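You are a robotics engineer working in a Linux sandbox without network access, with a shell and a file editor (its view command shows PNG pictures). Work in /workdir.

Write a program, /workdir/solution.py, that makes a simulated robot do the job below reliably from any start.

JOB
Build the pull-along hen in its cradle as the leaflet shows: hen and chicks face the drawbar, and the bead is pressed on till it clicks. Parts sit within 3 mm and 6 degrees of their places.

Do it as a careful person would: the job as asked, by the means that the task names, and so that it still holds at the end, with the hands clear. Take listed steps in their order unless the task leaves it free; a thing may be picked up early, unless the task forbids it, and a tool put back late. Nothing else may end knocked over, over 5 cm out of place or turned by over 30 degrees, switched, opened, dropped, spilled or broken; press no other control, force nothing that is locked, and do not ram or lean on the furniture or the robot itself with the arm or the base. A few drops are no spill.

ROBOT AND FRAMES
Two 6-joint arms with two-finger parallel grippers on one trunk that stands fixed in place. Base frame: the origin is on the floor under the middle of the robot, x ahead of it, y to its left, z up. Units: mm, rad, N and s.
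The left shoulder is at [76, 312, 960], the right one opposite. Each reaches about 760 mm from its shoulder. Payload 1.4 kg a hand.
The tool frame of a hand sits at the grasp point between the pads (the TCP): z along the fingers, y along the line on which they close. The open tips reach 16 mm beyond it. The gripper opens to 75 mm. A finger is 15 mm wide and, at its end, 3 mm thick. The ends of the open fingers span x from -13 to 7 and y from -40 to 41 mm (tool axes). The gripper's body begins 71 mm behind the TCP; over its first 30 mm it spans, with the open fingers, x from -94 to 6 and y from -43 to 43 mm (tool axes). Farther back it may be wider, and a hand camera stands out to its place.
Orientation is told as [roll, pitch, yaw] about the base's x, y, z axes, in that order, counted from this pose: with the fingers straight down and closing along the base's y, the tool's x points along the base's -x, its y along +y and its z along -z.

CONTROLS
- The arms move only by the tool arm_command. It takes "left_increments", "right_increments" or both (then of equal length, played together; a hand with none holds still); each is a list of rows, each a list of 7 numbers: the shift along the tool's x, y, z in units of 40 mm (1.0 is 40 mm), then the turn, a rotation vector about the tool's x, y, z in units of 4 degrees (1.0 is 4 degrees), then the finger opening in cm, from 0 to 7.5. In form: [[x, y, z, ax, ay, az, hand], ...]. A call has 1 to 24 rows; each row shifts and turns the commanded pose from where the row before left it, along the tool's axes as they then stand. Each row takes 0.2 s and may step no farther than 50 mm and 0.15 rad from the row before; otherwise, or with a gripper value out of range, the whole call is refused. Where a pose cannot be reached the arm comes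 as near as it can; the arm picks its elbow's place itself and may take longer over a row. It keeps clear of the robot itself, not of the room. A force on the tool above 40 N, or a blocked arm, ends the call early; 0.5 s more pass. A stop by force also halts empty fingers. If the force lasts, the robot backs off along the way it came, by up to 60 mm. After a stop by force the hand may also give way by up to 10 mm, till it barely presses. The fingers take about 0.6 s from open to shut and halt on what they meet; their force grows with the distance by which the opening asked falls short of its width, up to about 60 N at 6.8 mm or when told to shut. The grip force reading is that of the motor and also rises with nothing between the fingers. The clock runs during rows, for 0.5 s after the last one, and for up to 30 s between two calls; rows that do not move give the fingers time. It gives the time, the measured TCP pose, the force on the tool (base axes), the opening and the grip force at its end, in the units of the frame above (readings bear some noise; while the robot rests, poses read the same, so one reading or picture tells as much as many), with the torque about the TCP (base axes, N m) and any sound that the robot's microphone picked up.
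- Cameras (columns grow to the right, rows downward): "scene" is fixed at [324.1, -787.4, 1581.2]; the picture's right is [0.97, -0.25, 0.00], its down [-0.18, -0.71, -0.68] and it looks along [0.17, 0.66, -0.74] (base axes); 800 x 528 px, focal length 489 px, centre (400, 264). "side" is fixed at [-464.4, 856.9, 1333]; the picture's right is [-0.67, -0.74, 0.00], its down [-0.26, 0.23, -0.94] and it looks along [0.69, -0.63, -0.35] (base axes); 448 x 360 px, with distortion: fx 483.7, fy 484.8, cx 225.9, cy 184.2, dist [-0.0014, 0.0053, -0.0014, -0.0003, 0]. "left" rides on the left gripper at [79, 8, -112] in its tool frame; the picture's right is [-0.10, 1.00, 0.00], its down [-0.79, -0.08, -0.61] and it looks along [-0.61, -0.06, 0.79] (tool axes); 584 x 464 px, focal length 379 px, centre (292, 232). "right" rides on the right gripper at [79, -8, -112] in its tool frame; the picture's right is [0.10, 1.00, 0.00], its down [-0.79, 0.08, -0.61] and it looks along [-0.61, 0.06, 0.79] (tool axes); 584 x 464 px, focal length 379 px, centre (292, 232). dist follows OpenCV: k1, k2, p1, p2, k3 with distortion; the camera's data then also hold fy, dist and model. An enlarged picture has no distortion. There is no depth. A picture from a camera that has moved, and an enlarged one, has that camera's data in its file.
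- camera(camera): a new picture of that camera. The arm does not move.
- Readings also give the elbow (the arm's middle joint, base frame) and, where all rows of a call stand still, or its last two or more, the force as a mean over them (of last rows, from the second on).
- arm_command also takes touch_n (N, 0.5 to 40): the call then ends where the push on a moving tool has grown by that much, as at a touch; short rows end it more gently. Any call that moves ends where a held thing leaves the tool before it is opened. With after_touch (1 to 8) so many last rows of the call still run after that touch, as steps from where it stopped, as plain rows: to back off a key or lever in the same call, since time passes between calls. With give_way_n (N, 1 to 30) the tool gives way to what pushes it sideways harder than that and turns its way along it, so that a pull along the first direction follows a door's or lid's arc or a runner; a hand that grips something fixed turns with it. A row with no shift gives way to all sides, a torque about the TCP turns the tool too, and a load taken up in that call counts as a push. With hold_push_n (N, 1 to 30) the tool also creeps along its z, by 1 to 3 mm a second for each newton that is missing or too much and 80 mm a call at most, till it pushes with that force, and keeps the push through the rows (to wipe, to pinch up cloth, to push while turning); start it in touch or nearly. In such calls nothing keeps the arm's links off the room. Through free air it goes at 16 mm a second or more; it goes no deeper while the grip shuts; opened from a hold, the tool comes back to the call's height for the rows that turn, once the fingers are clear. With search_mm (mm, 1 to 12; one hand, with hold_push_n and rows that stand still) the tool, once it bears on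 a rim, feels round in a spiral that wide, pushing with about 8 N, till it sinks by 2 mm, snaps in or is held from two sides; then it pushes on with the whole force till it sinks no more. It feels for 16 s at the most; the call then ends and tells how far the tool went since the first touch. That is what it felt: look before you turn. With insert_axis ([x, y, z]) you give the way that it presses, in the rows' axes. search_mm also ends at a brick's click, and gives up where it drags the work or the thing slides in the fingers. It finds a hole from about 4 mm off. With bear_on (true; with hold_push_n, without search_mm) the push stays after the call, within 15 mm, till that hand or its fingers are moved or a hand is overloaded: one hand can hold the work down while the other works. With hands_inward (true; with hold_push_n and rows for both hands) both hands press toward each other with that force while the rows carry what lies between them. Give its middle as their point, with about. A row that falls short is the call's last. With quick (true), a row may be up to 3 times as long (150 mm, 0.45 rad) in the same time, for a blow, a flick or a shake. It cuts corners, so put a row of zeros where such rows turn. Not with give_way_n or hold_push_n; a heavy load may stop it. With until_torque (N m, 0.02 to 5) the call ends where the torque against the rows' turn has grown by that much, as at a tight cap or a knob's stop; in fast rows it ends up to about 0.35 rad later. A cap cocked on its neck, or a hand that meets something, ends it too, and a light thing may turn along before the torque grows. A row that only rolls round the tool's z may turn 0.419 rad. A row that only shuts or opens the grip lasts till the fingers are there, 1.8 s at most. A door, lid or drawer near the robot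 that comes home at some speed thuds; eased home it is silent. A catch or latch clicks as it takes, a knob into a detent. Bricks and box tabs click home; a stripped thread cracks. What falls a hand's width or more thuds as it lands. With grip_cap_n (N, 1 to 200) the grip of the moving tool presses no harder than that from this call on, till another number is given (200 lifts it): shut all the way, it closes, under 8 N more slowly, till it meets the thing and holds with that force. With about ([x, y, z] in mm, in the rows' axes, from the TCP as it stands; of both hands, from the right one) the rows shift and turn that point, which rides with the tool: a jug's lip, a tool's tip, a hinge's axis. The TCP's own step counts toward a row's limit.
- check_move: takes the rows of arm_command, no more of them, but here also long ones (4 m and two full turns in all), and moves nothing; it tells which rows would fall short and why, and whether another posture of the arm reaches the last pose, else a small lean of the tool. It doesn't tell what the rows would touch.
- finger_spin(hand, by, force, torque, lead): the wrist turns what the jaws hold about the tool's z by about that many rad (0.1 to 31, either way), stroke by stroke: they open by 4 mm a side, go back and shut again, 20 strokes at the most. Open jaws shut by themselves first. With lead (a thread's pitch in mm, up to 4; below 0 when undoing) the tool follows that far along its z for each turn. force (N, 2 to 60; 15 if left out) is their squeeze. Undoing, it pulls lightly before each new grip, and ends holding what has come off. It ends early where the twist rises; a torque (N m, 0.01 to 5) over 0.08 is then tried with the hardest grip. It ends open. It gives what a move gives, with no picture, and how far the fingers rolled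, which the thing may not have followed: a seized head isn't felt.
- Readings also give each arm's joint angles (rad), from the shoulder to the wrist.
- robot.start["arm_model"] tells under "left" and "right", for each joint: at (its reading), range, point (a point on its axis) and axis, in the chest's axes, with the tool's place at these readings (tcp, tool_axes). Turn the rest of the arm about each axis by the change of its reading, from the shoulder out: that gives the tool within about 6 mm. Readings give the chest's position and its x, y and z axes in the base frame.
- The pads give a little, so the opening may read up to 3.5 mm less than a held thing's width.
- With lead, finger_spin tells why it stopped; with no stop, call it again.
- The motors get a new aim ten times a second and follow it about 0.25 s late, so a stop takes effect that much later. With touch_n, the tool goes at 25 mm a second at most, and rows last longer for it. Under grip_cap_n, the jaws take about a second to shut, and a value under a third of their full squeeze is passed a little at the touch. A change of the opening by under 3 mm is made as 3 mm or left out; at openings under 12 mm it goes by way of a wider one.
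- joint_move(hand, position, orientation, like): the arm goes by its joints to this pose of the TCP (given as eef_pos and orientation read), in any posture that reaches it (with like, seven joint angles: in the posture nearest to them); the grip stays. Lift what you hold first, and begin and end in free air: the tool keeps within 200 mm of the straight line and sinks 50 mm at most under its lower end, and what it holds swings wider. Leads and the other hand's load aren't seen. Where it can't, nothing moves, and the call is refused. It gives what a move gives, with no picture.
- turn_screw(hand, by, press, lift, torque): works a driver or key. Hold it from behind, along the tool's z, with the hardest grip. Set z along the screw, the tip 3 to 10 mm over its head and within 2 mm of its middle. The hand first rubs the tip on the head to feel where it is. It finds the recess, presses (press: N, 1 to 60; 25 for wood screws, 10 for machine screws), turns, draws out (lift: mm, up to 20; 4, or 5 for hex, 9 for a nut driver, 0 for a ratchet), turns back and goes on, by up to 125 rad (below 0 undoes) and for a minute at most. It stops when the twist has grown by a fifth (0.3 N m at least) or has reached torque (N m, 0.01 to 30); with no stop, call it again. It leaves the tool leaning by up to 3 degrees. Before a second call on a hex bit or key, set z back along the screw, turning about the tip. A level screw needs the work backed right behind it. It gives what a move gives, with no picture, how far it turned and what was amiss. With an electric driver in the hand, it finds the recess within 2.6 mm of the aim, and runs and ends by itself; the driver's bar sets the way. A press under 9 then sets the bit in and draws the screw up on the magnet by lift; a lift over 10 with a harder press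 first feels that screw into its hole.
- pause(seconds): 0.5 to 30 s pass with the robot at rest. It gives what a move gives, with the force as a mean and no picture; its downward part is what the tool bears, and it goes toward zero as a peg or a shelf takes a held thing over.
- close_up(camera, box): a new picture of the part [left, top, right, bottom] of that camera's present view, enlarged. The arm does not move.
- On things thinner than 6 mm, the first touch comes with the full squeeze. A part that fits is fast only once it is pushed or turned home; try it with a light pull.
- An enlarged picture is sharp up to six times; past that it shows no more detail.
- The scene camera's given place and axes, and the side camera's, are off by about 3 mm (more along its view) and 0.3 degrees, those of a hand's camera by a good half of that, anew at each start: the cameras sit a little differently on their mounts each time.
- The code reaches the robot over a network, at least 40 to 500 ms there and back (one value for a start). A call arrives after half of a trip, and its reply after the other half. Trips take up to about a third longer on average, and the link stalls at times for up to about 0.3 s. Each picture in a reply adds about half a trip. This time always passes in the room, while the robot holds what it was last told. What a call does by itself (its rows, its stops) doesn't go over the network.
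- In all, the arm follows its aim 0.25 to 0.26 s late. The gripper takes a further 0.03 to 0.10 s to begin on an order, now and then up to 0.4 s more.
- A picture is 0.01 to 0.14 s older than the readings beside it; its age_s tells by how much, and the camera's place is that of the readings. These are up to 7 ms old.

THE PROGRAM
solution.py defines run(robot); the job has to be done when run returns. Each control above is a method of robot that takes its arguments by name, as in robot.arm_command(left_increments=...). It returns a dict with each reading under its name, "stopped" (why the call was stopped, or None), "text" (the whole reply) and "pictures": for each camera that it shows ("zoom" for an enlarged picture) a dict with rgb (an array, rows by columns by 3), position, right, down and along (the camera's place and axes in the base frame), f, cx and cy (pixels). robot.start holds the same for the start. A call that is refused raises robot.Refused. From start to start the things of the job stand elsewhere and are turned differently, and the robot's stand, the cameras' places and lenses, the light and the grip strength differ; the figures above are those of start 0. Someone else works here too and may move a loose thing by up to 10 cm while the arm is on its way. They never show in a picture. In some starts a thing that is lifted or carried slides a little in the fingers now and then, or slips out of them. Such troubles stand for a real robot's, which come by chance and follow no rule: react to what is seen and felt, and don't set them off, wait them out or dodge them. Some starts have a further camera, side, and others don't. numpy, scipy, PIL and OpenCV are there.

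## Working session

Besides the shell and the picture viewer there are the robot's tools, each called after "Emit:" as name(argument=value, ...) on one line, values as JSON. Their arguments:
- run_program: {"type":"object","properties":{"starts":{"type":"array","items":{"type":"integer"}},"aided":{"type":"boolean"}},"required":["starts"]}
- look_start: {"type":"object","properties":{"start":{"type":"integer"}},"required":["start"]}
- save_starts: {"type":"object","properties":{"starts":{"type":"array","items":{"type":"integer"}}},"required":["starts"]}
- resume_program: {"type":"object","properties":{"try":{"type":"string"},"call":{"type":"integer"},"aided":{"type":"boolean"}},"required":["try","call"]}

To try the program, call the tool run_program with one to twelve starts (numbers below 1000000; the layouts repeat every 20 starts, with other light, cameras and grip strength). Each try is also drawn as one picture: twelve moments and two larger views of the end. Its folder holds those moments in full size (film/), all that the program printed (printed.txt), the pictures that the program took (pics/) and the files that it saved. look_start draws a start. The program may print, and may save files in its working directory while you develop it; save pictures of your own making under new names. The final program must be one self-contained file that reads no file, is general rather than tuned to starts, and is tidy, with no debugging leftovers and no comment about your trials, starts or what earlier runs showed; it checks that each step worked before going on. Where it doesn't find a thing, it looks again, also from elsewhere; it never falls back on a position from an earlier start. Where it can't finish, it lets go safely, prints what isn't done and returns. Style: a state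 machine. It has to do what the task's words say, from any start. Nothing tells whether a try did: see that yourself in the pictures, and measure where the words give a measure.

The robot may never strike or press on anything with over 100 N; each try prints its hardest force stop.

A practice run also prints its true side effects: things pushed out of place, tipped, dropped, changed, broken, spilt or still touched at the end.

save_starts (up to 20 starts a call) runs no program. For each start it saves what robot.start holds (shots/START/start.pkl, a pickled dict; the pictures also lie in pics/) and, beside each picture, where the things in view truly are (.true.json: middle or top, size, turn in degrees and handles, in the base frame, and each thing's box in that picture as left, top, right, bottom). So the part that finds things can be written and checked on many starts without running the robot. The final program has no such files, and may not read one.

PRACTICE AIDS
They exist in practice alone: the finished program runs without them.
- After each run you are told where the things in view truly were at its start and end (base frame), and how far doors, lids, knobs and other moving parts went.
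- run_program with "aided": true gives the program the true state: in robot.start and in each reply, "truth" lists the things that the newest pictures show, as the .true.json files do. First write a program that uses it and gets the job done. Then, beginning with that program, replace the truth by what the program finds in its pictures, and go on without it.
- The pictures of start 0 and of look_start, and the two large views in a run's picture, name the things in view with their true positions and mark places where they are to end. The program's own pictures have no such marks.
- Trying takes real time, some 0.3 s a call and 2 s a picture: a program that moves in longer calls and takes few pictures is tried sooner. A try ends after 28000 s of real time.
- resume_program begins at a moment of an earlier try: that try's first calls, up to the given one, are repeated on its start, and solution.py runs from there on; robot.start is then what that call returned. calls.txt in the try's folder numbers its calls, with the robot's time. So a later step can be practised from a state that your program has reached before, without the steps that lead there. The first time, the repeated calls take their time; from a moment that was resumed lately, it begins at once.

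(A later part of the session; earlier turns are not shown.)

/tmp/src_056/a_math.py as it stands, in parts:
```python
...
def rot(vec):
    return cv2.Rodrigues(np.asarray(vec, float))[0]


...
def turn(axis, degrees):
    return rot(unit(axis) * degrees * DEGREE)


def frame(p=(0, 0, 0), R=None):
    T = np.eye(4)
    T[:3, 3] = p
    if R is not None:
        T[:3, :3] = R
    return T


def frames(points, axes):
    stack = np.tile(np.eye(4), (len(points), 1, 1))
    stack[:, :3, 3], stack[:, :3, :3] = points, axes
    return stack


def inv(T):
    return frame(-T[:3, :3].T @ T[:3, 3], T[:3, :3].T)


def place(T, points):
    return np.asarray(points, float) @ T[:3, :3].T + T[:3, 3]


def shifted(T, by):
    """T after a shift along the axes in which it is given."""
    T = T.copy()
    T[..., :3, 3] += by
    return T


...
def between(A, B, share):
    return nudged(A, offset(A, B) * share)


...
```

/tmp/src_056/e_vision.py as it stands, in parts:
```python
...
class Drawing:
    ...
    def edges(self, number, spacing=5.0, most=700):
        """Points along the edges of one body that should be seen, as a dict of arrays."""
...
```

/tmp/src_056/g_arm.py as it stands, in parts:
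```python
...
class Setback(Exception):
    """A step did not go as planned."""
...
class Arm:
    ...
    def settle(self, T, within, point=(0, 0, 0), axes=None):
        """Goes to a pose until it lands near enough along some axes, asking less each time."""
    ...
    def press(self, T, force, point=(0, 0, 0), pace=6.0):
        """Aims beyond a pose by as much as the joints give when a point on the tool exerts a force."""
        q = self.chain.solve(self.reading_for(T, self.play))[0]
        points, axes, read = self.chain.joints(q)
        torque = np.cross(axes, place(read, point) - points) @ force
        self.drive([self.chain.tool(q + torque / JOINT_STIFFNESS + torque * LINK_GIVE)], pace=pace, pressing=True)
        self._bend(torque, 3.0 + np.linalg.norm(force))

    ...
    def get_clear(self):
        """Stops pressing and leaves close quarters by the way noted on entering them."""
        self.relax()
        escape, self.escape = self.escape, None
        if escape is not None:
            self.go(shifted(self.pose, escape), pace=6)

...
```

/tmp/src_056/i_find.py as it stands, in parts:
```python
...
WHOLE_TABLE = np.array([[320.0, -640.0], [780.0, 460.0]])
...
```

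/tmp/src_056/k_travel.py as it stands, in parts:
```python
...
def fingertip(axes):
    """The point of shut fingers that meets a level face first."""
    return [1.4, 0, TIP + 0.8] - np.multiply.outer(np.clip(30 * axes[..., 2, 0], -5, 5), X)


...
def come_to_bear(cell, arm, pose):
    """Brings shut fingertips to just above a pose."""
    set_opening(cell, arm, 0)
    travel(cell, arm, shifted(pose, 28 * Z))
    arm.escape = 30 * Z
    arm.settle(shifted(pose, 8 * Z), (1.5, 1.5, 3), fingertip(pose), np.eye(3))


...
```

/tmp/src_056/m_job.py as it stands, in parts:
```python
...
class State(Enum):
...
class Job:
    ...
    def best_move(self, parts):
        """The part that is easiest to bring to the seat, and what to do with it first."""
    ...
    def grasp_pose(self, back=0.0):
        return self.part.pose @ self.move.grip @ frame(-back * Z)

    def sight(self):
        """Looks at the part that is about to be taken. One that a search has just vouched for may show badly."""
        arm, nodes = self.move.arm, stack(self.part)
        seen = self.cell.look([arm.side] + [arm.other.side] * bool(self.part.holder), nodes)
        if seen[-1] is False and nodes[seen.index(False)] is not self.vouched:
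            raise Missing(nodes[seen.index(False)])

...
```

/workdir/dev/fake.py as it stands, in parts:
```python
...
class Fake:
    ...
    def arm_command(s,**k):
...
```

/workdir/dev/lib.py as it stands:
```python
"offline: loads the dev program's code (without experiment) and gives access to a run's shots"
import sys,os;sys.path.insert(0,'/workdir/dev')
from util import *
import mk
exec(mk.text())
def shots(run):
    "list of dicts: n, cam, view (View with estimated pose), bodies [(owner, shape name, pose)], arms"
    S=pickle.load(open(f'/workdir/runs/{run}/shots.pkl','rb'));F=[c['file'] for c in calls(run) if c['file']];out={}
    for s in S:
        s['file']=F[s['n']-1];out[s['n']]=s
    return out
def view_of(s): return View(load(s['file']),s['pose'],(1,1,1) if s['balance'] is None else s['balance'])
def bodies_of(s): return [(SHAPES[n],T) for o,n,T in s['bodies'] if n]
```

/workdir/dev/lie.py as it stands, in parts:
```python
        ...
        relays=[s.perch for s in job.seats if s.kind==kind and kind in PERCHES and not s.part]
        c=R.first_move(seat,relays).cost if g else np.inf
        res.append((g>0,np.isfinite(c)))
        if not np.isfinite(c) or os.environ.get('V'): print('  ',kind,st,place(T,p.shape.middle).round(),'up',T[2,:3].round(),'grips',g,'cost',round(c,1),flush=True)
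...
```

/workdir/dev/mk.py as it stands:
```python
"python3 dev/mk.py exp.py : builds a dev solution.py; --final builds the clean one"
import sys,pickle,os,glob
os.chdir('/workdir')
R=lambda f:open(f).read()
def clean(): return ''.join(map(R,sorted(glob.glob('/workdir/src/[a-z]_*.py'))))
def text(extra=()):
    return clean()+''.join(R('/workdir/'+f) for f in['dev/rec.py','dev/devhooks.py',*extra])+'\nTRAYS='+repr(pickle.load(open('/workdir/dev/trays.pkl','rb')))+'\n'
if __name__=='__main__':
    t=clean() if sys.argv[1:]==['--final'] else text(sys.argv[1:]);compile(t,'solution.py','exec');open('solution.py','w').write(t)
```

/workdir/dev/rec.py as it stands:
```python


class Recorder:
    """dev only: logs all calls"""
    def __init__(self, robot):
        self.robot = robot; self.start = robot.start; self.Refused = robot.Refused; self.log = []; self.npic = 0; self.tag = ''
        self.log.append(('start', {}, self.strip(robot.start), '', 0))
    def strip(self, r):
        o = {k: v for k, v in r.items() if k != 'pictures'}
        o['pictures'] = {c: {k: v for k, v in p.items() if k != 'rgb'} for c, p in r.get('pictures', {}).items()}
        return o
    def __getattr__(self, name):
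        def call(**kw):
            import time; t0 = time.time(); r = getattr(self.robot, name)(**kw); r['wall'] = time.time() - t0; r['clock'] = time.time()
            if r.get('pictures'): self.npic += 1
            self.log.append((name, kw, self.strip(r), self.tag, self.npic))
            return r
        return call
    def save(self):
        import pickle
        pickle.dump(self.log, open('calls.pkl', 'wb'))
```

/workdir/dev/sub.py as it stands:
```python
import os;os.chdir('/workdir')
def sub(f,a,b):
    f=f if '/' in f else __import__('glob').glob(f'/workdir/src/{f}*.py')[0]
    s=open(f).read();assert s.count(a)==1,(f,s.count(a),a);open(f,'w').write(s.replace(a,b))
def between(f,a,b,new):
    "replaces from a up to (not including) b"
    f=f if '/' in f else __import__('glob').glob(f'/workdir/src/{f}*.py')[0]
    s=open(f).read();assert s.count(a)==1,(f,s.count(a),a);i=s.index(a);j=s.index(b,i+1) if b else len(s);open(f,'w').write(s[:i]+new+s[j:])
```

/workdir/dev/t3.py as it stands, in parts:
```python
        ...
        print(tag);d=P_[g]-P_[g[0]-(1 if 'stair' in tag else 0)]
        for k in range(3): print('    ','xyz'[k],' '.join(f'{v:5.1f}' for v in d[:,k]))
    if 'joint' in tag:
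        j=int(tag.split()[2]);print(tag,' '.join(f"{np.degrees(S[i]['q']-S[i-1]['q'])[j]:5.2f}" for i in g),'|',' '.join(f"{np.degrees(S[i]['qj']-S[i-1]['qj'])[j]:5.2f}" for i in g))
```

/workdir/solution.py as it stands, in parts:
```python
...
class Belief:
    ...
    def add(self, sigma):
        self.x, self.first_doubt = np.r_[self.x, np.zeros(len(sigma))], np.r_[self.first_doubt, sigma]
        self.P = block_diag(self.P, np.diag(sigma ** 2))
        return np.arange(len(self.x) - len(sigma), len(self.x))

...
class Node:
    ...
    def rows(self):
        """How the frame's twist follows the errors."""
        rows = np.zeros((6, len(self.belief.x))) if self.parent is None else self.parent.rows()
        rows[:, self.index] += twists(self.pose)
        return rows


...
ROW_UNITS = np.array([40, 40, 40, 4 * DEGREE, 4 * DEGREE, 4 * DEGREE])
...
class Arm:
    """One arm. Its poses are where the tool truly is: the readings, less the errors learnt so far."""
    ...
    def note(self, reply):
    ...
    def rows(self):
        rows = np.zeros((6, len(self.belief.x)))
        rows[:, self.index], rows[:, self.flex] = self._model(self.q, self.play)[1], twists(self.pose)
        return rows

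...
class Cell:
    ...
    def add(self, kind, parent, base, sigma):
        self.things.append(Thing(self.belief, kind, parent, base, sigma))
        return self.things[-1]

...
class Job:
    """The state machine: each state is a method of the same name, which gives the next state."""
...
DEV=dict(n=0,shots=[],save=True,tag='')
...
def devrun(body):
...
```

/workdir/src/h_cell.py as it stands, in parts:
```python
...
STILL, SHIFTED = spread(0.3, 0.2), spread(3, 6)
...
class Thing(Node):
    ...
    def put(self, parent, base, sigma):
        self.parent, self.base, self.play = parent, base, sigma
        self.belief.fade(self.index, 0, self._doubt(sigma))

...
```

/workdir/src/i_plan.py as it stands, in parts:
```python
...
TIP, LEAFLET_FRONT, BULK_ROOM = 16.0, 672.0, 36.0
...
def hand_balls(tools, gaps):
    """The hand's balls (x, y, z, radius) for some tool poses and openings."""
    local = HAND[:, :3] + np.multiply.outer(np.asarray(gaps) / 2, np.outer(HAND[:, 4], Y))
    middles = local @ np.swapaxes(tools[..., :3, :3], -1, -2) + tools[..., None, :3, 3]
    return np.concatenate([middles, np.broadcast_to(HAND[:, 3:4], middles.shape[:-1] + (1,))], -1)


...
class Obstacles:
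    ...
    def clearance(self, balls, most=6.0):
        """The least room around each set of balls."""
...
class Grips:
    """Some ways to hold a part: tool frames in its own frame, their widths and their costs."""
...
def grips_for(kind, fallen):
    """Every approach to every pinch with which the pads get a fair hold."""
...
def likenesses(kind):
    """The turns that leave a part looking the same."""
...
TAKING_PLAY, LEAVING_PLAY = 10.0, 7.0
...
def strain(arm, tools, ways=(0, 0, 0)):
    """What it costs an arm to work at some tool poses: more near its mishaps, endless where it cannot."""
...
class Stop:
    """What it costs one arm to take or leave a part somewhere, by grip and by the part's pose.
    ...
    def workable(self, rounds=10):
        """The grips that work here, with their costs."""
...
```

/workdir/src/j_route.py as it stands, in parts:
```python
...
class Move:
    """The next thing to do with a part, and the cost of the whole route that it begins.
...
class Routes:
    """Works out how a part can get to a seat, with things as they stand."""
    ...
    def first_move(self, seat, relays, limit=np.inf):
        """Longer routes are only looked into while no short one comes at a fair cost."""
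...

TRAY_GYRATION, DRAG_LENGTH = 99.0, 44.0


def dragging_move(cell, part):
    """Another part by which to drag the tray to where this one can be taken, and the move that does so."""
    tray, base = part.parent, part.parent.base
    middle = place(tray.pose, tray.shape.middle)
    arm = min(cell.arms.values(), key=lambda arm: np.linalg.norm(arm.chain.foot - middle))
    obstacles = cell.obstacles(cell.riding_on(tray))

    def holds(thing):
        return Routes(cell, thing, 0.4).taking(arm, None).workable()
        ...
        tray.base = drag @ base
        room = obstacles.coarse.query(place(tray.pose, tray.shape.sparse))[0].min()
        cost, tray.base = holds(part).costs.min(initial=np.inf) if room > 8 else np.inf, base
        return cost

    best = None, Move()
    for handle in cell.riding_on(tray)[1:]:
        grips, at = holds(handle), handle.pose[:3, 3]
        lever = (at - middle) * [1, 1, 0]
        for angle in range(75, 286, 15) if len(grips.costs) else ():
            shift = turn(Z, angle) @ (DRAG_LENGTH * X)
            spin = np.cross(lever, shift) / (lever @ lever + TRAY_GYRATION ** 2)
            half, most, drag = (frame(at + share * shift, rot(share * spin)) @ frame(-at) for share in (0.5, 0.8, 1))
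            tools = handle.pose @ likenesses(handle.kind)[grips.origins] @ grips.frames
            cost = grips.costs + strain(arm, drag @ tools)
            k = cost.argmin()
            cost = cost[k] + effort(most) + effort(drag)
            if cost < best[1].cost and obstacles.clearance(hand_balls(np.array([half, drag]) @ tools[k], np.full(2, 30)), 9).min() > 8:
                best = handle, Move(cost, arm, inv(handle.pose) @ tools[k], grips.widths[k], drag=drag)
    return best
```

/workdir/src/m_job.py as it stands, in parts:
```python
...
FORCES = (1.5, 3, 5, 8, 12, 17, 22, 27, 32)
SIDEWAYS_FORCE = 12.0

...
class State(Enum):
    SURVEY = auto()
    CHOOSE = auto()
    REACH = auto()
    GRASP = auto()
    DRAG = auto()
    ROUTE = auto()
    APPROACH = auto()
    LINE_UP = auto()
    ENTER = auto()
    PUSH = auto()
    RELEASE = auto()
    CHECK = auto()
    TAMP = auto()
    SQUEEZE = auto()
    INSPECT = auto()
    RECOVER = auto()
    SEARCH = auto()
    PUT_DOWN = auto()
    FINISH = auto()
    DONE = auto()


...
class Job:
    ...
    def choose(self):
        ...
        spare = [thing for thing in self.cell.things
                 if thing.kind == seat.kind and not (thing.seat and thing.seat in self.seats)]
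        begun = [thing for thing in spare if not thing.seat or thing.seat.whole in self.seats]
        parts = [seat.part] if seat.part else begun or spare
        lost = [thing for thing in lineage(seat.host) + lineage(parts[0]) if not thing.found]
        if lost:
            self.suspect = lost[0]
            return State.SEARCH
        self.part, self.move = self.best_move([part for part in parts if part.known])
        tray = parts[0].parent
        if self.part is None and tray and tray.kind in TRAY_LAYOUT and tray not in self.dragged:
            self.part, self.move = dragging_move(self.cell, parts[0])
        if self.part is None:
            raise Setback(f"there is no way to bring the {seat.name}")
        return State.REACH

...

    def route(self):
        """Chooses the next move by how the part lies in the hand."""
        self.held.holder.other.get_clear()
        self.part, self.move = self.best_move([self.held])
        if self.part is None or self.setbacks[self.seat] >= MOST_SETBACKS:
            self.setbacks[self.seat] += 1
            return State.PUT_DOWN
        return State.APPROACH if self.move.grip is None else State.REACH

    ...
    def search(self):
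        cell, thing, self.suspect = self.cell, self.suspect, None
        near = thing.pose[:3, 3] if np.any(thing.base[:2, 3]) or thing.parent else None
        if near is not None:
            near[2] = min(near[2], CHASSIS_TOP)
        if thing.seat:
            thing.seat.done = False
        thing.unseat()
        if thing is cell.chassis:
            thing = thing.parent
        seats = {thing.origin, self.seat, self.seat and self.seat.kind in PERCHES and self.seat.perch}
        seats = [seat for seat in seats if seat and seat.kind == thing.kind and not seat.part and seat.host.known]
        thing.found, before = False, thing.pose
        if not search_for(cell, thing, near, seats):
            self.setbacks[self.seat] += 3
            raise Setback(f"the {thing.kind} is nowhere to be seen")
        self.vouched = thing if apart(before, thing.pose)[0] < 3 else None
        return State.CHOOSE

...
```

```bash
cd /workdir/dev; cat devhooks.py; cat ../src/e_vision.py | sed -n 1,350p | grep -n "^class\|^def\|    def "
```

```text
import sys,pickle,time,os
np.set_printoptions(precision=2,suppress=True,linewidth=220)
def overlay(view,bodies,s=1,which=None,gamma=.75):
    D=Drawing(view,bodies);im=cv2.resize((255*(np.clip(view.rgb,0,255)/255)**gamma).astype(np.uint8),None,fx=s,fy=s,interpolation=cv2.INTER_CUBIC)
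    for i in(which if which is not None else range(len(bodies))):
        e=D.edges(i,4,3000)
        for p,o in zip(e['pixel'],e['outline']): cv2.circle(im,tuple(np.round(((p+.5)*s-.5)*16).astype(int)),9,(255,0,255) if o else (0,255,255),-1,cv2.LINE_AA,4)
    return im
def six(v): return np.r_[v[:3],np.degrees(v[3:])]
DEV=dict(n=0,shots=[],save=True,tag='')
def nameof(n): return getattr(n,'kind',None) or getattr(n,'side',None) or getattr(n,'name','?')
_snap=Cell.snap
def _flush(cell):
    for (cam,view),n,tag,st in DEV.pop('last',[]):
        view.pose=cam.pose if st==[a.read.tobytes() for a in cell.arms.values()] else view.pose
        owners,bodies=cell.bodies(cam)
        DEV['shots'].append(dict(n=n,cam=cam.name,pose=view.pose,balance=cam.balance,tag=tag,bodies=[(nameof(o),next((k for k,v in SHAPES.items() if v is s),None),T) for o,(s,T) in zip(owners,bodies)],
            arms={h:dict(pose=a.pose,read=a.read,gap=a.gap) for h,a in cell.arms.items()}))
def snap(self,name,*zoom):
    shot=_snap(self,name,*zoom);DEV['n']+=1;DEV['cell']=self;shot[1].n=DEV['n']
    DEV.setdefault('last',[]).append((shot,DEV['n'],DEV['tag'],[a.read.tobytes() for a in self.arms.values()]));return shot
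Cell.snap=snap
_send=Arm._send
def send(self,rows,**kw):
    if 'cell' in DEV: _flush(DEV['cell'])
    _send(self,rows,**kw)
    tx=self.robot.log[-1][2]['text']
    for l in tx.split('\n'):
        if any(w in l.lower() for w in('sound','click','thud','heard','short','reach')): print('    SAID',l[:200])
Arm._send=send
_fit=Cell.fit
def fit(self,shot,node,*a,**k):
    t=time.process_time();f=_fit(self,shot,node,*a,**k)
    if f.expected>=15: print(f"    #{getattr(shot[1],'n',0)} {shot[0].name} {nameof(node)} exp {f.expected} cnt {f.count} sup {f.support:.2f} sure {f.sureness:.2f} det {f.detail:.2f} d",six(offset(f.start,f.pose)),'sd',six(np.sqrt(np.diag(np.linalg.inv(f.information+f.prior))))[:3],'wide' if a else '')
    return f
Cell.fit=fit
def devrun(body):
    def run(robot):
        out=sys.stdout;sys.stdout=open('log.txt','w',buffering=1);robot=Recorder(robot)
        try: body(robot)
        except BaseException:
            import traceback;traceback.print_exc(file=sys.stdout);print(traceback.format_exc()[-600:],file=out)
        finally:
            if 'cell' in DEV: _flush(DEV['cell'])
            robot.save();pickle.dump(DEV['shots'],open('shots.pkl','wb'));sys.stdout=out
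    return run
def truth_frames(robot):
    d={}
    tr=robot.start['truth'];tr=tr['things'] if isinstance(tr,dict) else tr
    for x in tr: d.setdefault(x['name'],[]).append(x)
    return d
def populate(cell,G):
    flat=on_table
    cell.chassis=cell.add('chassis',cell.add('cradle',None,frame([550.2,-100.1,796.7]),flat(.5,.2)),np.eye(4),spread([.7,.7,.05],[.02,.02,.15]))
    cell.trays={n:cell.add(n,None,np.array(g),flat(.7,.4)) for n,g in zip(TRAY_LAYOUT,G)};cell.parts={}
    for n,tray in cell.trays.items():
        for kind,at,depth in TRAY_LAYOUT[n]:
            s=Seat('tray',kind,tray,at,Z,depth);s.part=cell.add(kind,tray,s.local,spread(.5,1.5));s.part.seat=s;cell.parts.setdefault(kind,[]).append(s.part)
    cell.parts['bar']=[cell.add('bar',None,np.array(G[2]),flat(1,1))]
    cell.parts['bead']=[cell.add('bead',None,frame([*G[3],740]),flat(6,.01))]
def ori(pitch=0,yaw=0,lean=0):
    return turn(Z,yaw)@turn(Y,-pitch)@turn(X,lean)@HAND_DOWN
def jgo(a,goal,**kw):
    q1,room=a.solve(goal)
    if room<0: print('   OUT OF REACH',room)
    n=int(np.ceil(max(np.abs(q1-a.q).max()/.1,1)))
    a.drive([a.chain.tool(a.q+(q1-a.q)*k/n) for k in range(1,n+1)],pace=40)
class _CP(pickle.Pickler):
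    def persistent_id(self,o):
        if isinstance(o,Recorder): return 'robot'
        if isinstance(o,Shape): return 'shape:'+next(k for k,v in SHAPES.items() if v is o)
        if isinstance(o,type) and globals().get(o.__name__) is o: return 'class:'+o.__name__
        if isinstance(o,View): return 'view:'+repr((o.f,o.centre.tolist(),o.width,o.height))
def checkpoint(job,name):
    robot=job.cell.robot;n=DEV.get('base',0)+len(robot.log)-1
    os.makedirs('ck',exist_ok=True);_CP(open(f'ck/{n}.pkl','wb')).dump(job);print('CHECKPOINT',n,name)
def restore(robot,run,n):
    class U(pickle.Unpickler):
        def persistent_load(self,p):
            if p=='robot': return robot
            k,v=p.split(':',1)
            if k=='view':
                f,c,w,h=eval(v);return View(dict(rgb=np.zeros((h,w,3)),f=f,cx=c[0]+.5,cy=c[1]+.5),np.eye(4))
            return SHAPES[v] if k=='shape' else globals()[v]
    job=U(open(f'/workdir/runs/{run}/ck/{n}.pkl','rb')).load();DEV['base']=n
    for a in job.cell.arms.values():
        if 'left_eef_pos' in robot.start: a.note(robot.start)
    hen=next(t for t in job.cell.things if t.kind=='hen')
    for old,new in zip(job.seats,leaflet(job.cell.chassis,hen)):
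        if not old.part: old.local,old.depth,old.shorts=new.local,new.depth,new.shorts;old.__dict__.pop('perch',None) if not ('perch' in old.__dict__ and old.perch.part) else 0
    return job
9:def hues(rgb):
20:def likeness(colour, paint):
33:class View:
36:    def __init__(self, picture, pose=None, balance=(1, 1, 1)):
43:    def pixels(self, points):
47:    def project(self, points):
50:    def on_level(self, pixels, height):
55:    def inside(self, pixels, margin=3):
58:    def sample(self, pixels):
64:def camera_pose(picture):
69:def in_front(loop):
80:class Drawing:
83:    def __init__(self, view, bodies, chosen=None, backdrop=None):
98:    def _draw(self, number, shape, T):
139:    def at(self, pixels):
144:    def cover(self, numbers, most=500):
152:    def edges(self, number, spacing=5.0, most=700):
194:def picked(edges, which):
198:def edge_scores(view, edges, reach, blur=1.0):
220:def edge_candidates(view, edges, reach, blur=1.0, keep=3):
230:def best_shift(view, edges, reach, stride=2.0, blur=1.5):
248:def motion_rows(view, T, edges):
257:def match(where, score, moved, width):
265:class Fit:
275:    def __init__(self, view, bodies, movers, pivot, covariance, leaders=None):
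304:    def _edges(self):
315:    def _step(self, information, pull):
318:    def _jump(self, edges, rows, reach):
324:    def _refine(self, edges, reach, blur, width):
```

```bash
cd /workdir/dev; sed -n 1,135p ../src/c_shape.py | grep -n "def \|self\.[a-z_, .]* = " | sed -n 1,60p; grep -n "def specks" -A22 ../src/c_shape.py; grep -n "^def " ../src/a_math.py
```

```text
15:def inset(outline, by):
23:def wound(outline, sense):
29:def oblong(x, y, width, length):
33:def circle(x, y, radius, count=20):
38:def thinned(points, cell):
49:    def __init__(self):
50:        self.points, self.loops, self.paints, self.plain = [], [], [], []
52:    def _ring(self, outline, height, at):
57:    def _face(self, loops, paint, plain):
62:    def _walls(self, rings, paint, plain):
68:    def slab(self, paint, outline, low, high, bevel=0.0, holes=(), at=np.eye(4), plain=False):
83:    def loft(self, paint, sections, at=np.eye(4), plain=False, tube=False):
93:    def turned(self, paint, profile, count=20, **how):
96:    def done(self):
97:        self.points = np.array(self.points)
98:        self.paints, self.plain = np.array(self.paints), np.array(self.plain)
100:        self.anchors = np.array([p.mean(0) for p in rims])
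101:        self.normals = unit([np.cross(p - c, np.roll(p, -1, 0) - c).sum(0) + 1e-12
106:        self.edges, self.edge_faces = edges[:, :2], edges[:, 2:]
107:        self.sharp = (self.normals[edges[:, 2]] * self.normals[edges[:, 3]]).sum(1) < 0.85
108:        self.middle = (self.points.min(0) + self.points.max(0)) / 2
109:        self.radius = np.linalg.norm(self.points - self.middle, axis=1).max()
113:    def specks(self):
128:    def cloud(self):
134:    def sparse(self):
113:    def specks(self):
114-        """Points all over the faces, about GRAIN apart, and the number of each one's face."""
115-        found = []
116-        for loops, anchor, normal in zip(self.loops, self.anchors, self.normals):
117-            side = self.points[loops[0][1]] - self.points[loops[0][0]]
118-            face = frame(anchor, tool_axes(normal, side))
119-            flat = [place(inv(face), self.points[loop])[:, :2] / GRAIN for loop in loops]
120-            low = flat[0].min(0)
121-            mask = np.zeros(np.ceil(flat[0].max(0) - low).astype(int)[::-1] * 4 + 1, np.uint8)
122-            cv2.fillPoly(mask, [np.round((p - low) * 4).astype(np.int32) for p in flat], 1)
123-            v, u = np.nonzero(mask[2::4, 2::4])
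124-            found.append(place(face, np.c_[u + 0.5 + low[0], v + 0.5 + low[1], 0 * u] * GRAIN))
125-        return np.concatenate(found), np.repeat(np.arange(len(found)), [len(points) for points in found])
126-
127-    @cached_property
128-    def cloud(self):
129-        """The same, with points along the edges."""
130-        along = [np.linspace(a, b, int(np.linalg.norm(b - a) / GRAIN * 1.3) + 2) for a, b in self.points[self.edges]]
131-        return thinned(np.concatenate(along + [self.specks[0]]), 0.6 * GRAIN)
132-
133-    @cached_property
134-    def sparse(self):
135-        return thinned(self.cloud, 3 * GRAIN)
20:def unit(v):
25:def rot(vec):
29:def rotvec(R):
33:def turn(axis, degrees):
37:def frame(p=(0, 0, 0), R=None):
45:def frames(points, axes):
51:def inv(T):
55:def place(T, points):
59:def shifted(T, by):
66:def nudged(T, step):
71:def offset(A, B):
77:def apart(A, B):
83:def strides(tools, others):
89:def between(A, B, share):
93:def yaw_of(T):
97:def spread(mm, degrees):
102:def twists(T):
```

```bash
cd /workdir/dev; python3 - <<'E'
from sub import *
between('j_','TRAY_GYRATION, DRAG_LENGTH = 99.0, 44.0','def dragging_move','''DRAG_LENGTH = 44.0


def towed(thing, at, shift):
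    """How a thing on a flat top moves, in ten steps, while a point of it is drawn along."""
    middle, motions = place(thing.pose, thing.shape.middle), [np.eye(4)]
    inertia = np.sum(np.ptp(thing.shape.points, axis=0) ** 2) / 12
    for here in at + np.outer(range(10), shift / 10):
        lever = (here - place(motions[-1], middle)) * [1, 1, 0]
        spin = np.cross(lever, shift / 10) / (lever @ lever + inertia)
        motions.append(frame(here + shift / 10, rot(spin)) @ frame(-here) @ motions[-1])
    return np.array(motions[1:])


''')
sub('j_','''        lever = (at - middle) * [1, 1, 0]
        for angle in range(75, 286, 15) if len(grips.costs) else ():
            shift = turn(Z, angle) @ (DRAG_LENGTH * X)
            spin = np.cross(lever, shift) / (lever @ lever + TRAY_GYRATION ** 2)
            half, most, drag = (frame(at + share * shift, rot(share * spin)) @ frame(-at) for share in (0.5, 0.8, 1))
''','''        for angle in range(75, 286, 15) if len(grips.costs) else ():
            half, most, drag = towed(tray, at, turn(Z, angle) @ (DRAG_LENGTH * X))[[4, 7, 9]]
''')
open('src/k_travel.py','a').write('''

def top_spots(part):
    """Points on the upper faces of a part, away from their edges."""
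    specks, faces = part.shape.specks
    spots = place(part.pose, specks[part.shape.normals[faces] @ part.pose[2, :3] > 0.8])
    around = cKDTree(spots).query_ball_point(spots, 6.5, return_length=True)
    return spots[around >= 0.9 * np.percentile(around, 90)]


def slides(cell, arm, part, obstacles):
    """Poses in which an arm's fingertips can bear on a lying part, each with a clear way to slide it."""
    random, count = np.random.default_rng(len(arm.mishaps)), 30000
    spots, axes = random.choice(top_spots(part), count), Rotation.random(count, random_state=0).as_matrix()
    tools = frames(spots - np.einsum("nij,nj->ni", axes, fingertip(axes)), axes)
    shifts = random.normal(0, 70, (count, 3)) * [1, 1, 0]
    cost = strain(arm, tools, 28 * Z) + strain(arm, shifted(tools, shifts), 28 * Z) + 6 * (1 + tools[:, 2, 2])
    ends, margin = (spots + shifts)[:, :2], part.shape.radius
    sane = np.all((ends > WHOLE_TABLE[0] + margin) & (ends < WHOLE_TABLE[1] - margin), 1) & (tools[:, 2, 2] < -0.4)
    points, everything = place(part.pose, part.shape.sparse), cell.obstacles()
    body = points[points[:, 2] > points[:, 2].min() + 5]
    least = min(obstacles.fine.query(body)[0].min() - 0.5, 3)
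    for k in np.nonzero(sane & np.isfinite(cost))[0]:
        hands = hand_balls(shifted(tools[[k] * 5], np.outer(np.linspace(0, 1, 5), shifts[k])), np.zeros(5))
        if everything.clearance(hands[0] + [0, 0, 7, 0]) > 4.5 and obstacles.clearance(hands).min() > 3:
            motions = towed(part, spots[k], shifts[k])
            if obstacles.fine.query([place(T, body) for T in motions], distance_upper_bound=4)[0].min() > least:
                yield cost[k], tools[k], shifts[k], motions[-1] @ part.pose


def best_slide(cell, part):
    """The arm, its pose and the shift that bring a fallen part to where it offers the most grips."""
    obstacles, grips, plans = cell.obstacles([part]), grips_for(part.kind, True), []
    some = Grips(grips.frames[::5], grips.widths[::5], grips.costs[::5])
    for arm in cell.arms.values():
        for cost, tool, shift, pose in itertools.islice(slides(cell, arm, part, obstacles), 70):
            poses = pose @ likenesses(part.kind)[::3]
            offered = Stop(arm, some, poses, 0, 20 * Z, TAKING_PLAY, obstacles, 0.4).workable(2)
            merit = np.log(np.exp(-offered.costs / 4).sum() + 1e-6) - cost / 10 - np.linalg.norm(shift) / 70
            plans.append((merit, arm, tool, shift))
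    if not plans:
        raise Setback(f"the {part.kind} lies out of reach")
    return max(plans, key=lambda plan: plan[0])[1:]
''')
sub('m_','''    DRAG = auto()
''','''    DRAG = auto()
    SLIDE = auto()
''')
sub('m_','''        self.part, self.move = self.best_move([part for part in parts if part.known])
        tray = parts[0].parent
''','''        tray, fallen = parts[0].parent, parts[0].fallen and not parts[0].seat
        self.cell.depth = max(LEAFLET_FRONT, fallen * (place(parts[0].pose, parts[0].shape.points)[:, 0].max() + 12))
        self.part, self.move = self.best_move([part for part in parts if part.known])
        if self.part is None and fallen:
            self.part = parts[0]
            return State.SLIDE
''')
sub('m_','''    def route(self):
''','''    def slide(self):
        """Draws a fallen part that cannot be gripped along under the fingertips."""
        cell, part = self.cell, self.part
        self.setbacks[self.seat] += 1
        arm, pose, shift = best_slide(cell, part)
        self.move, self.attempt = Move(arm=arm, grip=inv(part.pose) @ pose), (arm, pose)
        come_to_bear(cell, arm, pose)
        self.sight()
        pose, tip = frame(self.grasp_pose()[:3, 3], pose[:3, :3]), fingertip(pose)
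        arm.settle(shifted(pose, 4 * Z), (1.5, 1.5, 2), tip, np.eye(3))
        for share in np.linspace(0, 1, 6):
            arm.press(shifted(pose, share * shift), -SLIDING_FORCE * Z, tip)
        part.put(None, towed(part, place(pose, tip), shift)[-1] @ part.pose, STILL)
        arm.get_clear()
        self.suspect = part
        return State.SEARCH

    def route(self):
''')
sub('m_','''        thing.found, before = False, thing.pose
''','''        thing.found, thing.fallen, before = False, thing.handled, thing.pose
''')
sub('dev/lie.py',"        res.append((g>0,np.isfinite(c)))","""        for k in range(3):
            if np.isfinite(c): break
            t=time.time()
            try: a,tool,sh=best_slide(job.cell,p)
            except Setback as e: print('  ',e);break
            p.put(None,towed(p,place(tool,fingertip(tool)),sh)[-1]@p.pose,STILL);t=time.time()-t
            c=Routes(job.cell,p,.4).first_move(seat,relays).cost;print('     slide',kind,place(T,p.shape.middle).round(),a.side,sh.round(),'tilt',round(np.degrees(np.arccos(-tool[2,2]))),'->',round(c,1),'t',round(t))
        res.append((g>0,np.isfinite(c)))""")
sub('dev/lie.py',"c=R.first_move(seat,relays).cost if g else np.inf","c=(0 if os.environ.get('FAST') else R.first_move(seat,relays).cost) if g else np.inf")
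E
sed -n 59,65p ../src/a_math.py
export OMP_NUM_THREADS=1 FAST=1; (timeout 570 python3 lie.py 30 1 wheel pin bar hen chick bead > /tmp/l1 2>&1 &  timeout 570 python3 lie.py 30 1 blue orange teal comb wing > /tmp/l2 2>&1; wait); cat /tmp/l1 /tmp/l2
```

```text
def shifted(T, by):
    """T after a shift along the axes in which it is given."""
    T = T.copy()
    T[..., :3, 3] += by
    return T


     slide wheel [735. 103. 752.] left [-39. -17.   0.] tilt 55 -> 10.7 t 1
     slide wheel [685. -22. 752.] right [11. 35. -0.] tilt 51 -> inf t 1
     slide wheel [685. -22. 752.] left [-8. -0. -0.] tilt 43 -> inf t 1
     slide wheel [685. -22. 752.] left [-2. 17. -0.] tilt 37 -> inf t 1
   wheel 10 [685. -22. 752.] up [-1.  0.  0.] grips 0 cost inf
wheel grip 0.93 route 0.97 t 142
   the pin lies out of reach
   pin 2 [611. -23. 758.] up [-0.  0. -1.] grips 0 cost inf
     slide pin [ 620. -165.  746.] right [ 17. -11.  -0.] tilt 30 -> inf t 1
     slide pin [ 620. -165.  746.] right [ 2. -7. -0.] tilt 31 -> inf t 1
   the pin lies out of reach
   pin 7 [ 620. -165.  746.] up [-1.  0.  0.] grips 0 cost inf
pin grip 0.93 route 0.93 t 139
bar grip 1.0 route 1.0 t 16
     slide hen [ 643. -304.  765.] right [-5.  1.  0.] tilt 16 -> inf t 2
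     slide hen [ 643. -304.  765.] right [-5.  1.  0.] tilt 16 -> inf t 2
     slide hen [ 643. -304.  765.] right [ 8.  0. -0.] tilt 40 -> inf t 2
   hen 16 [ 643. -304.  765.] up [-1.  0.  0.] grips 0 cost inf
     slide hen [ 655. -101.  765.] right [ -3. -13.  -0.] tilt 32 -> inf t 1
     slide hen [ 655. -101.  765.] right [ 8.  0. -0.] tilt 40 -> inf t 1
     slide hen [ 655. -101.  765.] right [ -3. -13.  -0.] tilt 32 -> inf t 1
   hen 10 [ 655. -101.  765.] up [-1.  0.  0.] grips 0 cost inf
     slide hen [ 710. -460.  787.] right [10.  3.  0.] tilt 51 -> inf t 1
     slide hen [ 710. -460.  787.] right [-1. 40. -0.] tilt 58 -> 16.4 t 1
     slide hen [658. -57. 765.] right [ 52. -36.   0.] tilt 35 -> 14.4 t 1
     slide hen [ 738. -505.  787.] right [-17.   8.   0.] tilt 56 -> inf t 1
     slide hen [ 738. -505.  787.] right [-5. 13. -0.] tilt 42 -> inf t 1
     slide hen [ 738. -505.  787.] right [-23.  40.   0.] tilt 61 -> inf t 1
   hen 6 [ 738. -505.  787.] up [1. 0. 0.] grips 0 cost inf
     slide hen [ 687. -154.  765.] right [-2. 11.  0.] tilt 38 -> inf t 1
     slide hen [ 687. -154.  765.] right [-2. 11.  0.] tilt 38 -> inf t 1
     slide hen [ 687. -154.  765.] right [ 5. 42.  0.] tilt 54 -> 16.4 t 1
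     slide hen [ 679. -257.  765.] right [32. -1. -0.] tilt 36 -> 15.8 t 1
     slide hen [ 659. -164.  765.] right [-2. 11.  0.] tilt 38 -> inf t 1
     slide hen [ 659. -164.  765.] right [-6. 16. -0.] tilt 34 -> inf t 1
     slide hen [ 659. -164.  765.] right [-5. 13. -0.] tilt 42 -> inf t 1
   hen 13 [ 659. -164.  765.] up [1. 0. 0.] grips 0 cost inf
     slide hen [ 702. -372.  765.] right [-1. 61. -0.] tilt 43 -> 21.9 t 1
     slide hen [ 678. -260.  765.] right [ -5. -17.   0.] tilt 52 -> 15.8 t 1
hen grip 0.67 route 0.87 t 58
chick grip 1.0 route 1.0 t 15
bead grip 1.0 route 1.0 t 25
   the blue lies out of reach
   blue 17 [ 619. -147.  745.] up [1. 0. 0.] grips 0 cost inf
     slide blue [ 631. -249.  745.] right [ -3. -13.  -0.] tilt 32 -> inf t 1
     slide blue [ 631. -249.  745.] right [-0. 11.  0.] tilt 30 -> inf t 1
     slide blue [ 631. -249.  745.] right [ -3. -13.  -0.] tilt 32 -> inf t 1
   blue 19 [ 631. -249.  745.] up [-1.  0.  0.] grips 0 cost inf
     slide blue [ 625. -163.  745.] right [ 19. -34.  -0.] tilt 31 -> inf t 1
   the blue lies out of reach
   blue 9 [ 625. -163.  745.] up [1. 0. 0.] grips 0 cost inf
     slide blue [ 665. -207.  745.] right [-3. 26.  0.] tilt 33 -> 30.4 t 1
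     slide blue [ 711. -510.  767.] right [-114.  -87.   -0.] tilt 52 -> 19.9 t 1
blue grip 0.83 route 0.9 t 28
     slide orange [ 697. -320.  745.] right [-71.  -2.   0.] tilt 36 -> 16.0 t 1
   the orange lies out of reach
   orange 19 [ 620. -211.  745.] up [-1.  0.  0.] grips 0 cost inf
     slide orange [ 674. -179.  745.] right [-8. 17. -0.] tilt 34 -> inf t 1
     slide orange [ 674. -179.  745.] right [-28.  -9.   0.] tilt 30 -> inf t 1
   the orange lies out of reach
   orange 15 [ 674. -179.  745.] up [-1.  0.  0.] grips 0 cost inf
     slide orange [ 714. -432.  767.] right [-99.  26.   0.] tilt 45 -> 16.2 t 4
orange grip 0.87 route 0.93 t 22
     slide teal [ 668. -277.  745.] right [-61. -26.  -0.] tilt 49 -> 14.7 t 1
     slide teal [ 612. -235.  745.] right [  6. -15.  -0.] tilt 15 -> inf t 1
     slide teal [ 612. -235.  745.] right [-32. -55.  -0.] tilt 29 -> 13.8 t 1
     slide teal [ 487. -188.  745.] right [-24.  11.   0.] tilt 23 -> 13.0 t 4
     slide teal [ 665. -147.  745.] right [-8. 17. -0.] tilt 34 -> inf t 1
   the teal lies out of reach
   teal 19 [ 665. -147.  745.] up [-1.  0.  0.] grips 0 cost inf
     slide teal [ 720. -375.  767.] right [-93.  77.   0.] tilt 43 -> 19.9 t 3
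teal grip 0.83 route 0.97 t 31
   the comb lies out of reach
   comb 10 [612. -44. 745.] up [1. 0. 0.] grips 0 cost inf
     slide comb [ 607. -118.  745.] right [-0. 11.  0.] tilt 30 -> inf t 1
   the comb lies out of reach
   comb 11 [ 607. -118.  745.] up [-1.  0.  0.] grips 0 cost inf
   the comb lies out of reach
   comb 13 [ 651. -107.  745.] up [1. 0. 0.] grips 0 cost inf
   the comb lies out of reach
   comb 13 [ 615. -186.  745.] up [-1.  0.  0.] grips 0 cost inf
comb grip 0.87 route 0.87 t 15
   the wing lies out of reach
   wing 7 [631. -98. 745.] up [-1.  0.  0.] grips 0 cost inf
     slide wing [ 631. -222.  745.] right [ -4. -12.   0.] tilt 39 -> inf t 1
     slide wing [ 631. -222.  745.] right [ -4. -12.   0.] tilt 39 -> inf t 1
     slide wing [ 631. -222.  745.] right [ 18. -57.  -0.] tilt 26 -> 40.4 t 2
wing grip 0.93 route 0.97 t 45
```

```bash
cd /workdir/dev; python3 - <<'E'
from sub import *
between('k_','def slides(cell','    if not plans:\n        raise Setback(f"the {part.kind} lies','''def slides(cell, arm, part, obstacles):
    """Poses in which an arm's fingertips can bear on a lying part, each with a clear way to slide it."""
    random, count = np.random.default_rng(0), 40000
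    spots, axes = random.choice(top_spots(part), count), Rotation.random(count, random_state=0).as_matrix()
    tools = frames(spots - np.einsum("nij,nj->ni", axes, fingertip(axes)), axes)
    tools = tools[np.isfinite(strain(arm, tools, 28 * Z)) & (tools[:, 2, 2] < -0.4)][:2500]
    hands = hand_balls(tools, np.zeros(len(tools)))
    if len(tools):
        tools = tools[(cell.obstacles().clearance(hands + [0, 0, 7, 0]) > 4.5) & (obstacles.clearance(hands) > 2.5)]
    if not len(tools):
        return
    tools, shifts = random.choice(tools, 3000), random.normal(0, 75, (3000, 3)) * [1, 1, 0]
    cost = strain(arm, tools) + strain(arm, shifted(tools, shifts), 28 * Z) + 6 * (1 + tools[:, 2, 2])
    ends, margin = tools[:, :2, 3] + shifts[:, :2], part.shape.radius
    sane = np.all((ends > WHOLE_TABLE[0] + margin) & (ends < WHOLE_TABLE[1] - [0, margin]), 1)
    points = place(part.pose, part.shape.sparse)
    body = points[points[:, 2] > points[:, 2].min() + 5]
    least = min(obstacles.fine.query(body)[0].min() - 0.5, 3)
    for k in np.nonzero(sane & np.isfinite(cost) & (np.linalg.norm(shifts, axis=1) > 20))[0]:
        hands = hand_balls(shifted(tools[[k] * 5], np.outer(np.linspace(0.2, 1, 5), shifts[k])), np.zeros(5))
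        if obstacles.clearance(hands).min() > 2.5:
            motions = towed(part, place(tools[k], fingertip(tools[k])), shifts[k])
            swept = np.concatenate([place(T, body) for T in motions])
            if obstacles.clearance(np.c_[swept, np.ones(len(swept))]) > least - 1:
                yield cost[k], tools[k], shifts[k], motions[-1] @ part.pose


def best_slide(cell, part):
    """The arm, its pose and the shift that bring a fallen part to where it offers the most grips, or nearer."""
    obstacles, grips, plans = cell.obstacles([part]), grips_for(part.kind, True), []
    some = Grips(grips.frames[::5], grips.widths[::5], grips.costs[::5])
    for arm in cell.arms.values():
        for cost, tool, shift, pose in itertools.islice(slides(cell, arm, part, obstacles), 150):
            poses = pose @ likenesses(part.kind)[::3]
            offered = Stop(arm, some, poses, 0, 20 * Z, TAKING_PLAY, obstacles, 0.4).workable(2)
            merit = np.log(np.exp(-offered.costs / 4).sum() + 1e-6) - cost / 10 - (np.linalg.norm(shift) + 3 * shift[0]) / 150
            plans.append((merit, arm, tool, shift))
''')
sub('m_','SIDEWAYS_FORCE = 12.0','SIDEWAYS_FORCE, SLIDING_FORCE = 12.0, 5.0')
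E
export OMP_NUM_THREADS=1 FAST=1; (timeout 570 python3 lie.py 30 1 wheel hen wing > /tmp/l1 2>&1 &  timeout 570 python3 lie.py 30 1 blue orange teal comb > /tmp/l2 2>&1; wait); cat /tmp/l1 /tmp/l2
```

```text
     slide wheel [735. 103. 752.] left [-74. -38.  -0.] tilt 56 -> 16.7 t 4
     slide wheel [685. -22. 752.] right [-44. -88.   0.] tilt 37 -> 20.2 t 6
wheel grip 0.93 route 1.0 t 124
     slide hen [ 643. -304.  765.] right [ 24. -28.  -0.] tilt 34 -> 13.9 t 7
     slide hen [ 655. -101.  765.] right [ -6. -20.  -0.] tilt 41 -> inf t 9
     slide hen [ 655. -101.  765.] right [-7. 27.  0.] tilt 21 -> inf t 9
     slide hen [ 655. -101.  765.] right [ -6. -20.  -0.] tilt 27 -> inf t 10
   hen 10 [ 655. -101.  765.] up [-1.  0.  0.] grips 0 cost inf
     slide hen [ 710. -460.  787.] right [ 26. 138.  -0.] tilt 50 -> 14.7 t 8
     slide hen [658. -57. 765.] right [ 22. -22.  -0.] tilt 40 -> 13.6 t 9
     slide hen [ 738. -505.  787.] right [-55.   3.   0.] tilt 41 -> 15.6 t 7
     slide hen [ 687. -154.  765.] right [ -24. -154.    0.] tilt 42 -> 13.7 t 6
     slide hen [ 679. -257.  765.] right [-12. -88.  -0.] tilt 44 -> 15.7 t 7
     slide hen [ 659. -164.  765.] right [ -5. -26.  -0.] tilt 32 -> inf t 9
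     slide hen [ 659. -164.  765.] right [-24. -33.   0.] tilt 42 -> inf t 9
     slide hen [ 659. -164.  765.] right [ -9. -26.   0.] tilt 44 -> inf t 8
   hen 13 [ 659. -164.  765.] up [1. 0. 0.] grips 0 cost inf
     slide hen [ 702. -372.  765.] right [-5. 78.  0.] tilt 37 -> 15.2 t 5
     slide hen [ 678. -260.  765.] right [-23. -28.   0.] tilt 45 -> 16.0 t 7
hen grip 0.67 route 0.93 t 144
     slide wing [631. -98. 745.] right [  9. -24.   0.] tilt 31 -> 44.2 t 4
     slide wing [ 631. -222.  745.] right [ -49. -101.    0.] tilt 23 -> 39.1 t 5
wing grip 0.93 route 1.0 t 48
     slide blue [ 619. -147.  745.] right [-5. 25. -0.] tilt 27 -> inf t 5
     slide blue [ 619. -147.  745.] right [-12.  35.  -0.] tilt 27 -> inf t 5
     slide blue [ 619. -147.  745.] right [  0. -21.   0.] tilt 33 -> inf t 5
   blue 17 [ 619. -147.  745.] up [1. 0. 0.] grips 0 cost inf
     slide blue [ 631. -249.  745.] right [-16.  18.  -0.] tilt 35 -> inf t 4
     slide blue [ 631. -249.  745.] right [ 14. -28.   0.] tilt 48 -> 26.0 t 4
     slide blue [ 625. -163.  745.] right [ 21. -18.  -0.] tilt 31 -> 30.7 t 4
     slide blue [ 665. -207.  745.] right [-30. -80.   0.] tilt 33 -> 19.8 t 3
     slide blue [ 711. -510.  767.] right [-173.  -75.    0.] tilt 52 -> 19.3 t 7
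blue grip 0.83 route 0.97 t 56
     slide orange [ 697. -320.  745.] right [-99.  10.   0.] tilt 36 -> 14.9 t 2
     slide orange [ 620. -211.  745.] right [  0. -21.   0.] tilt 26 -> inf t 4
     slide orange [ 620. -211.  745.] right [-10. -27.   0.] tilt 28 -> inf t 4
     slide orange [ 620. -211.  745.] right [-13. -16.  -0.] tilt 27 -> inf t 4
   orange 19 [ 620. -211.  745.] up [-1.  0.  0.] grips 0 cost inf
     slide orange [ 674. -179.  745.] right [ -67. -109.    0.] tilt 30 -> 18.1 t 2
     slide orange [ 714. -432.  767.] right [ -81. -144.    0.] tilt 63 -> 20.2 t 7
orange grip 0.87 route 0.97 t 38
     slide teal [ 668. -277.  745.] right [-75. -14.   0.] tilt 29 -> 14.6 t 3
     slide teal [ 612. -235.  745.] right [-20. -73.   0.] tilt 26 -> 18.5 t 5
     slide teal [ 487. -188.  745.] right [-109.  -56.    0.] tilt 24 -> 12.2 t 7
     slide teal [ 665. -147.  745.] right [-40.  29.   0.] tilt 31 -> 15.6 t 2
     slide teal [ 720. -375.  767.] right [-70.  84.   0.] tilt 40 -> 20.4 t 4
teal grip 0.83 route 1.0 t 33
     slide comb [612. -44. 745.] right [ -6. -20.  -0.] tilt 37 -> inf t 4
     slide comb [612. -44. 745.] right [ 14. -22.   0.] tilt 36 -> inf t 5
     slide comb [612. -44. 745.] right [-16. -21.  -0.] tilt 32 -> inf t 4
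   comb 10 [612. -44. 745.] up [1. 0. 0.] grips 0 cost inf
     slide comb [ 607. -118.  745.] right [  0. -21.   0.] tilt 30 -> inf t 5
     slide comb [ 607. -118.  745.] right [-1. 24.  0.] tilt 27 -> inf t 4
     slide comb [ 607. -118.  745.] right [  0. -21.   0.] tilt 30 -> inf t 5
   comb 11 [ 607. -118.  745.] up [-1.  0.  0.] grips 0 cost inf
     slide comb [ 651. -107.  745.] right [-18. -24.  -0.] tilt 34 -> 18.8 t 3
   the comb lies out of reach
   comb 13 [ 615. -186.  745.] up [-1.  0.  0.] grips 0 cost inf
comb grip 0.87 route 0.9 t 39
```

```bash
cd /workdir/dev; python3 - <<'E'
from sub import *
sub('k_','''            merit = np.log(np.exp(-offered.costs / 4).sum() + 1e-6) - cost / 10 - (np.linalg.norm(shift) + 3 * shift[0]) / 150
            plans.append((merit, arm, tool, shift))
''','''            length = np.linalg.norm(shift)
            merit = np.log(np.exp(-offered.costs / 4).sum()) - length / 150 if len(offered.costs) else length / 50 - 20
            plans.append((merit - cost / 10 - shift[0] / 50, arm, tool, shift))
''')
sub('k_','to where it offers the most grips, or nearer."""','to where it offers the most grips, or else far."""')
E
cat > drop.py <<'E'
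# practice only: the program lets go of parts in mid-air, to exercise its own recovery
DEV['stop']=0;DEV['dropped']=set();DEV['skipped']=[]
_send2=Arm._send
def send2(self,rows,**kw):
    job=DEV.get('job');part=job and job.held
    if part and part.holder is self and DEV['tag'].split()[0] in('approach','reach') and len(rows)>=6 and job.seat not in DEV['dropped']:
        rng=DEV['rng'];DEV['dropped'].add(job.seat)
        if rng.random()<DEV['odds'].get(part.kind,DEV['odds']['*']):
            k=int(rng.integers(1,len(rows)-2));R=[[*(s/ROW_UNITS),0] for s in rows[:k+2]];R[-1][6]=R[-2][6]=min(self.gap+12,75)/10
            R+=[[0]*6+[R[-1][6]]]
            r=self.robot.arm_command(**{self.side+'_increments':R[:24]});r=self.robot.arm_command(**{self.side+'_increments':[[0]*6+[7.5]]*3})
            r=self.robot.arm_command(**{self.side+'_increments':[[0]*7]},grip_cap_n=200)
            self.note(r);self.aim,self.pressing=self.read,False
            print('TRUE DROP',job.seat.name,'from',self.pose[:3,3].round(),'gap',self.gap)
            raise Setback('let go in practice')
    _send2(self,rows,**kw)
Arm._send=send2
_finish=Job.finish
def finish(self):
    seat=self.seat
    if seat is None or seat.done: return _finish(self)
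    print('TRUE FAILED',seat.name);DEV['skipped'].append(seat.name)
    for s in self.seats:
        if s is seat or s.host.kind==seat.kind or (seat.kind,s.kind)==('bar','bead'): s.done=True
    for t in [t for t in self.cell.things if t.kind==seat.kind and t.fallen and not t.seat and not t.holder and t.kind in('wheel','pin','wing','chick')]: self.cell.things.remove(t)
    return State.CHOOSE if not self.held else State.DONE
Job.finish=finish
_inspect=Job.inspect
Job.inspect=lambda self:State.FINISH if DEV['skipped'] else _inspect(self)
_search=Job.search
def search(self):
    t=self.suspect;r=_search(self);print('TRUE FOUND',t.kind,place(t.pose,t.shape.middle).round(),'up',t.pose[2,:3],t.seat and t.seat.name);return r
Job.search=search
def dropping(job,robot,odds):
    DEV.update(job=job,rng=np.random.default_rng(int(abs(robot.start['pictures']['scene']['position'][0])*10) if 'scene' in robot.start['pictures'] else 0),odds=odds)
E
cat > fulldrop.py <<'E'
def body(robot):
    job=Job(robot);dropping(job,robot,{'*':1,'wheel':.35,'pin':.35,'chick':.5,'wing':.6});job.run()
run=devrun(body)
E
cd ..; python3 dev/mk.py dev/base.py dev/drop.py dev/fulldrop.py; cp solution.py /tmp/sol_drop.py; dev/res 056_start34 634 "DEV['stop']=6;DEV['until']='right wing';job.cell.depth=672
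    for t in job.cell.things: t.fallen=t.kind=='hen'"
```

```text
(no output)
```

Emit:
resume_program(try="056_start34", call=634, aided=true)

```text
start 34: the program ran to its end; ended at 1056 s after 56 calls; force stops 0; side effects: none; picture: runs/057_start34/film.png
truly, at the start (base frame, mm): red wheel middle [602.0, 293.0, 773.0], turned -74.0 degrees; walnut linchpin middle [523.0, 297.0, 763.0], turned -74.0 degrees; red wheel middle [628.0, 203.0, 773.0], turned -74.0 degrees; walnut linchpin middle [536.0, 251.0, 763.0], turned -74.0 degrees; red wheel middle [669.0, 312.0, 773.0], turned -74.0 degrees; walnut linchpin middle [549.0, 205.0, 763.0], turned -74.0 degrees; red wheel middle [695.0, 222.0, 773.0], turned -74.0 degrees; walnut linchpin middle [562.0, 158.0, 763.0], turned -74.0 degrees; walnut drawbar middle [370.0, 274.0, 745.0], turned -68.0 degrees; wooden hen middle [628.0, -418.0, 816.0], turned -78.0 degrees; walnut wing middle [481.0, -445.0, 764.0], turned -78.0 degrees; walnut wing middle [496.0, -520.0, 764.0], turned -78.0 degrees; red comb middle [468.0, -381.0, 768.0], turned -78.0 degrees; teal tail feather middle [540.0, -360.0, 786.0], turned -78.0 degrees; orange tail feather middle [555.0, -432.0, 784.0], turned -78.0 degrees; blue tail feather middle [569.0, -504.0, 776.0], turned -78.0 degrees
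truly, at the end (base frame, mm): red wheel middle [509.0, -208.0, 785.0], turned -90.0 degrees; walnut linchpin middle [488.0, 8.0, 790.0], turned -77.0 degrees; red wheel middle [591.0, -207.0, 785.0], turned -90.0 degrees; walnut linchpin middle [611.0, 9.0, 790.0], turned -66.0 degrees; red wheel middle [590.0, 9.0, 785.0], turned -90.0 degrees; walnut linchpin middle [488.0, -208.0, 791.0], turned -128.0 degrees; red wheel middle [507.0, 8.0, 785.0], turned -90.0 degrees; walnut linchpin middle [611.0, -208.0, 791.0], turned -113.0 degrees; walnut drawbar middle [549.0, 75.0, 802.0], turned -90.0 degrees; wooden hen middle [549.0, -27.0, 850.0], turned -90.0 degrees; walnut wing middle [481.0, -445.0, 764.0], turned -78.0 degrees; walnut wing middle [496.0, -520.0, 764.0], turned -78.0 degrees; red comb middle [467.0, -381.0, 768.0], turned -78.0 degrees; teal tail feather middle [540.0, -360.0, 786.0], turned -78.0 degrees; orange tail feather middle [554.0, -432.0, 784.0], turned -78.0 degrees; blue tail feather middle [569.0, -504.0, 776.0], turned -78.0 degrees
```

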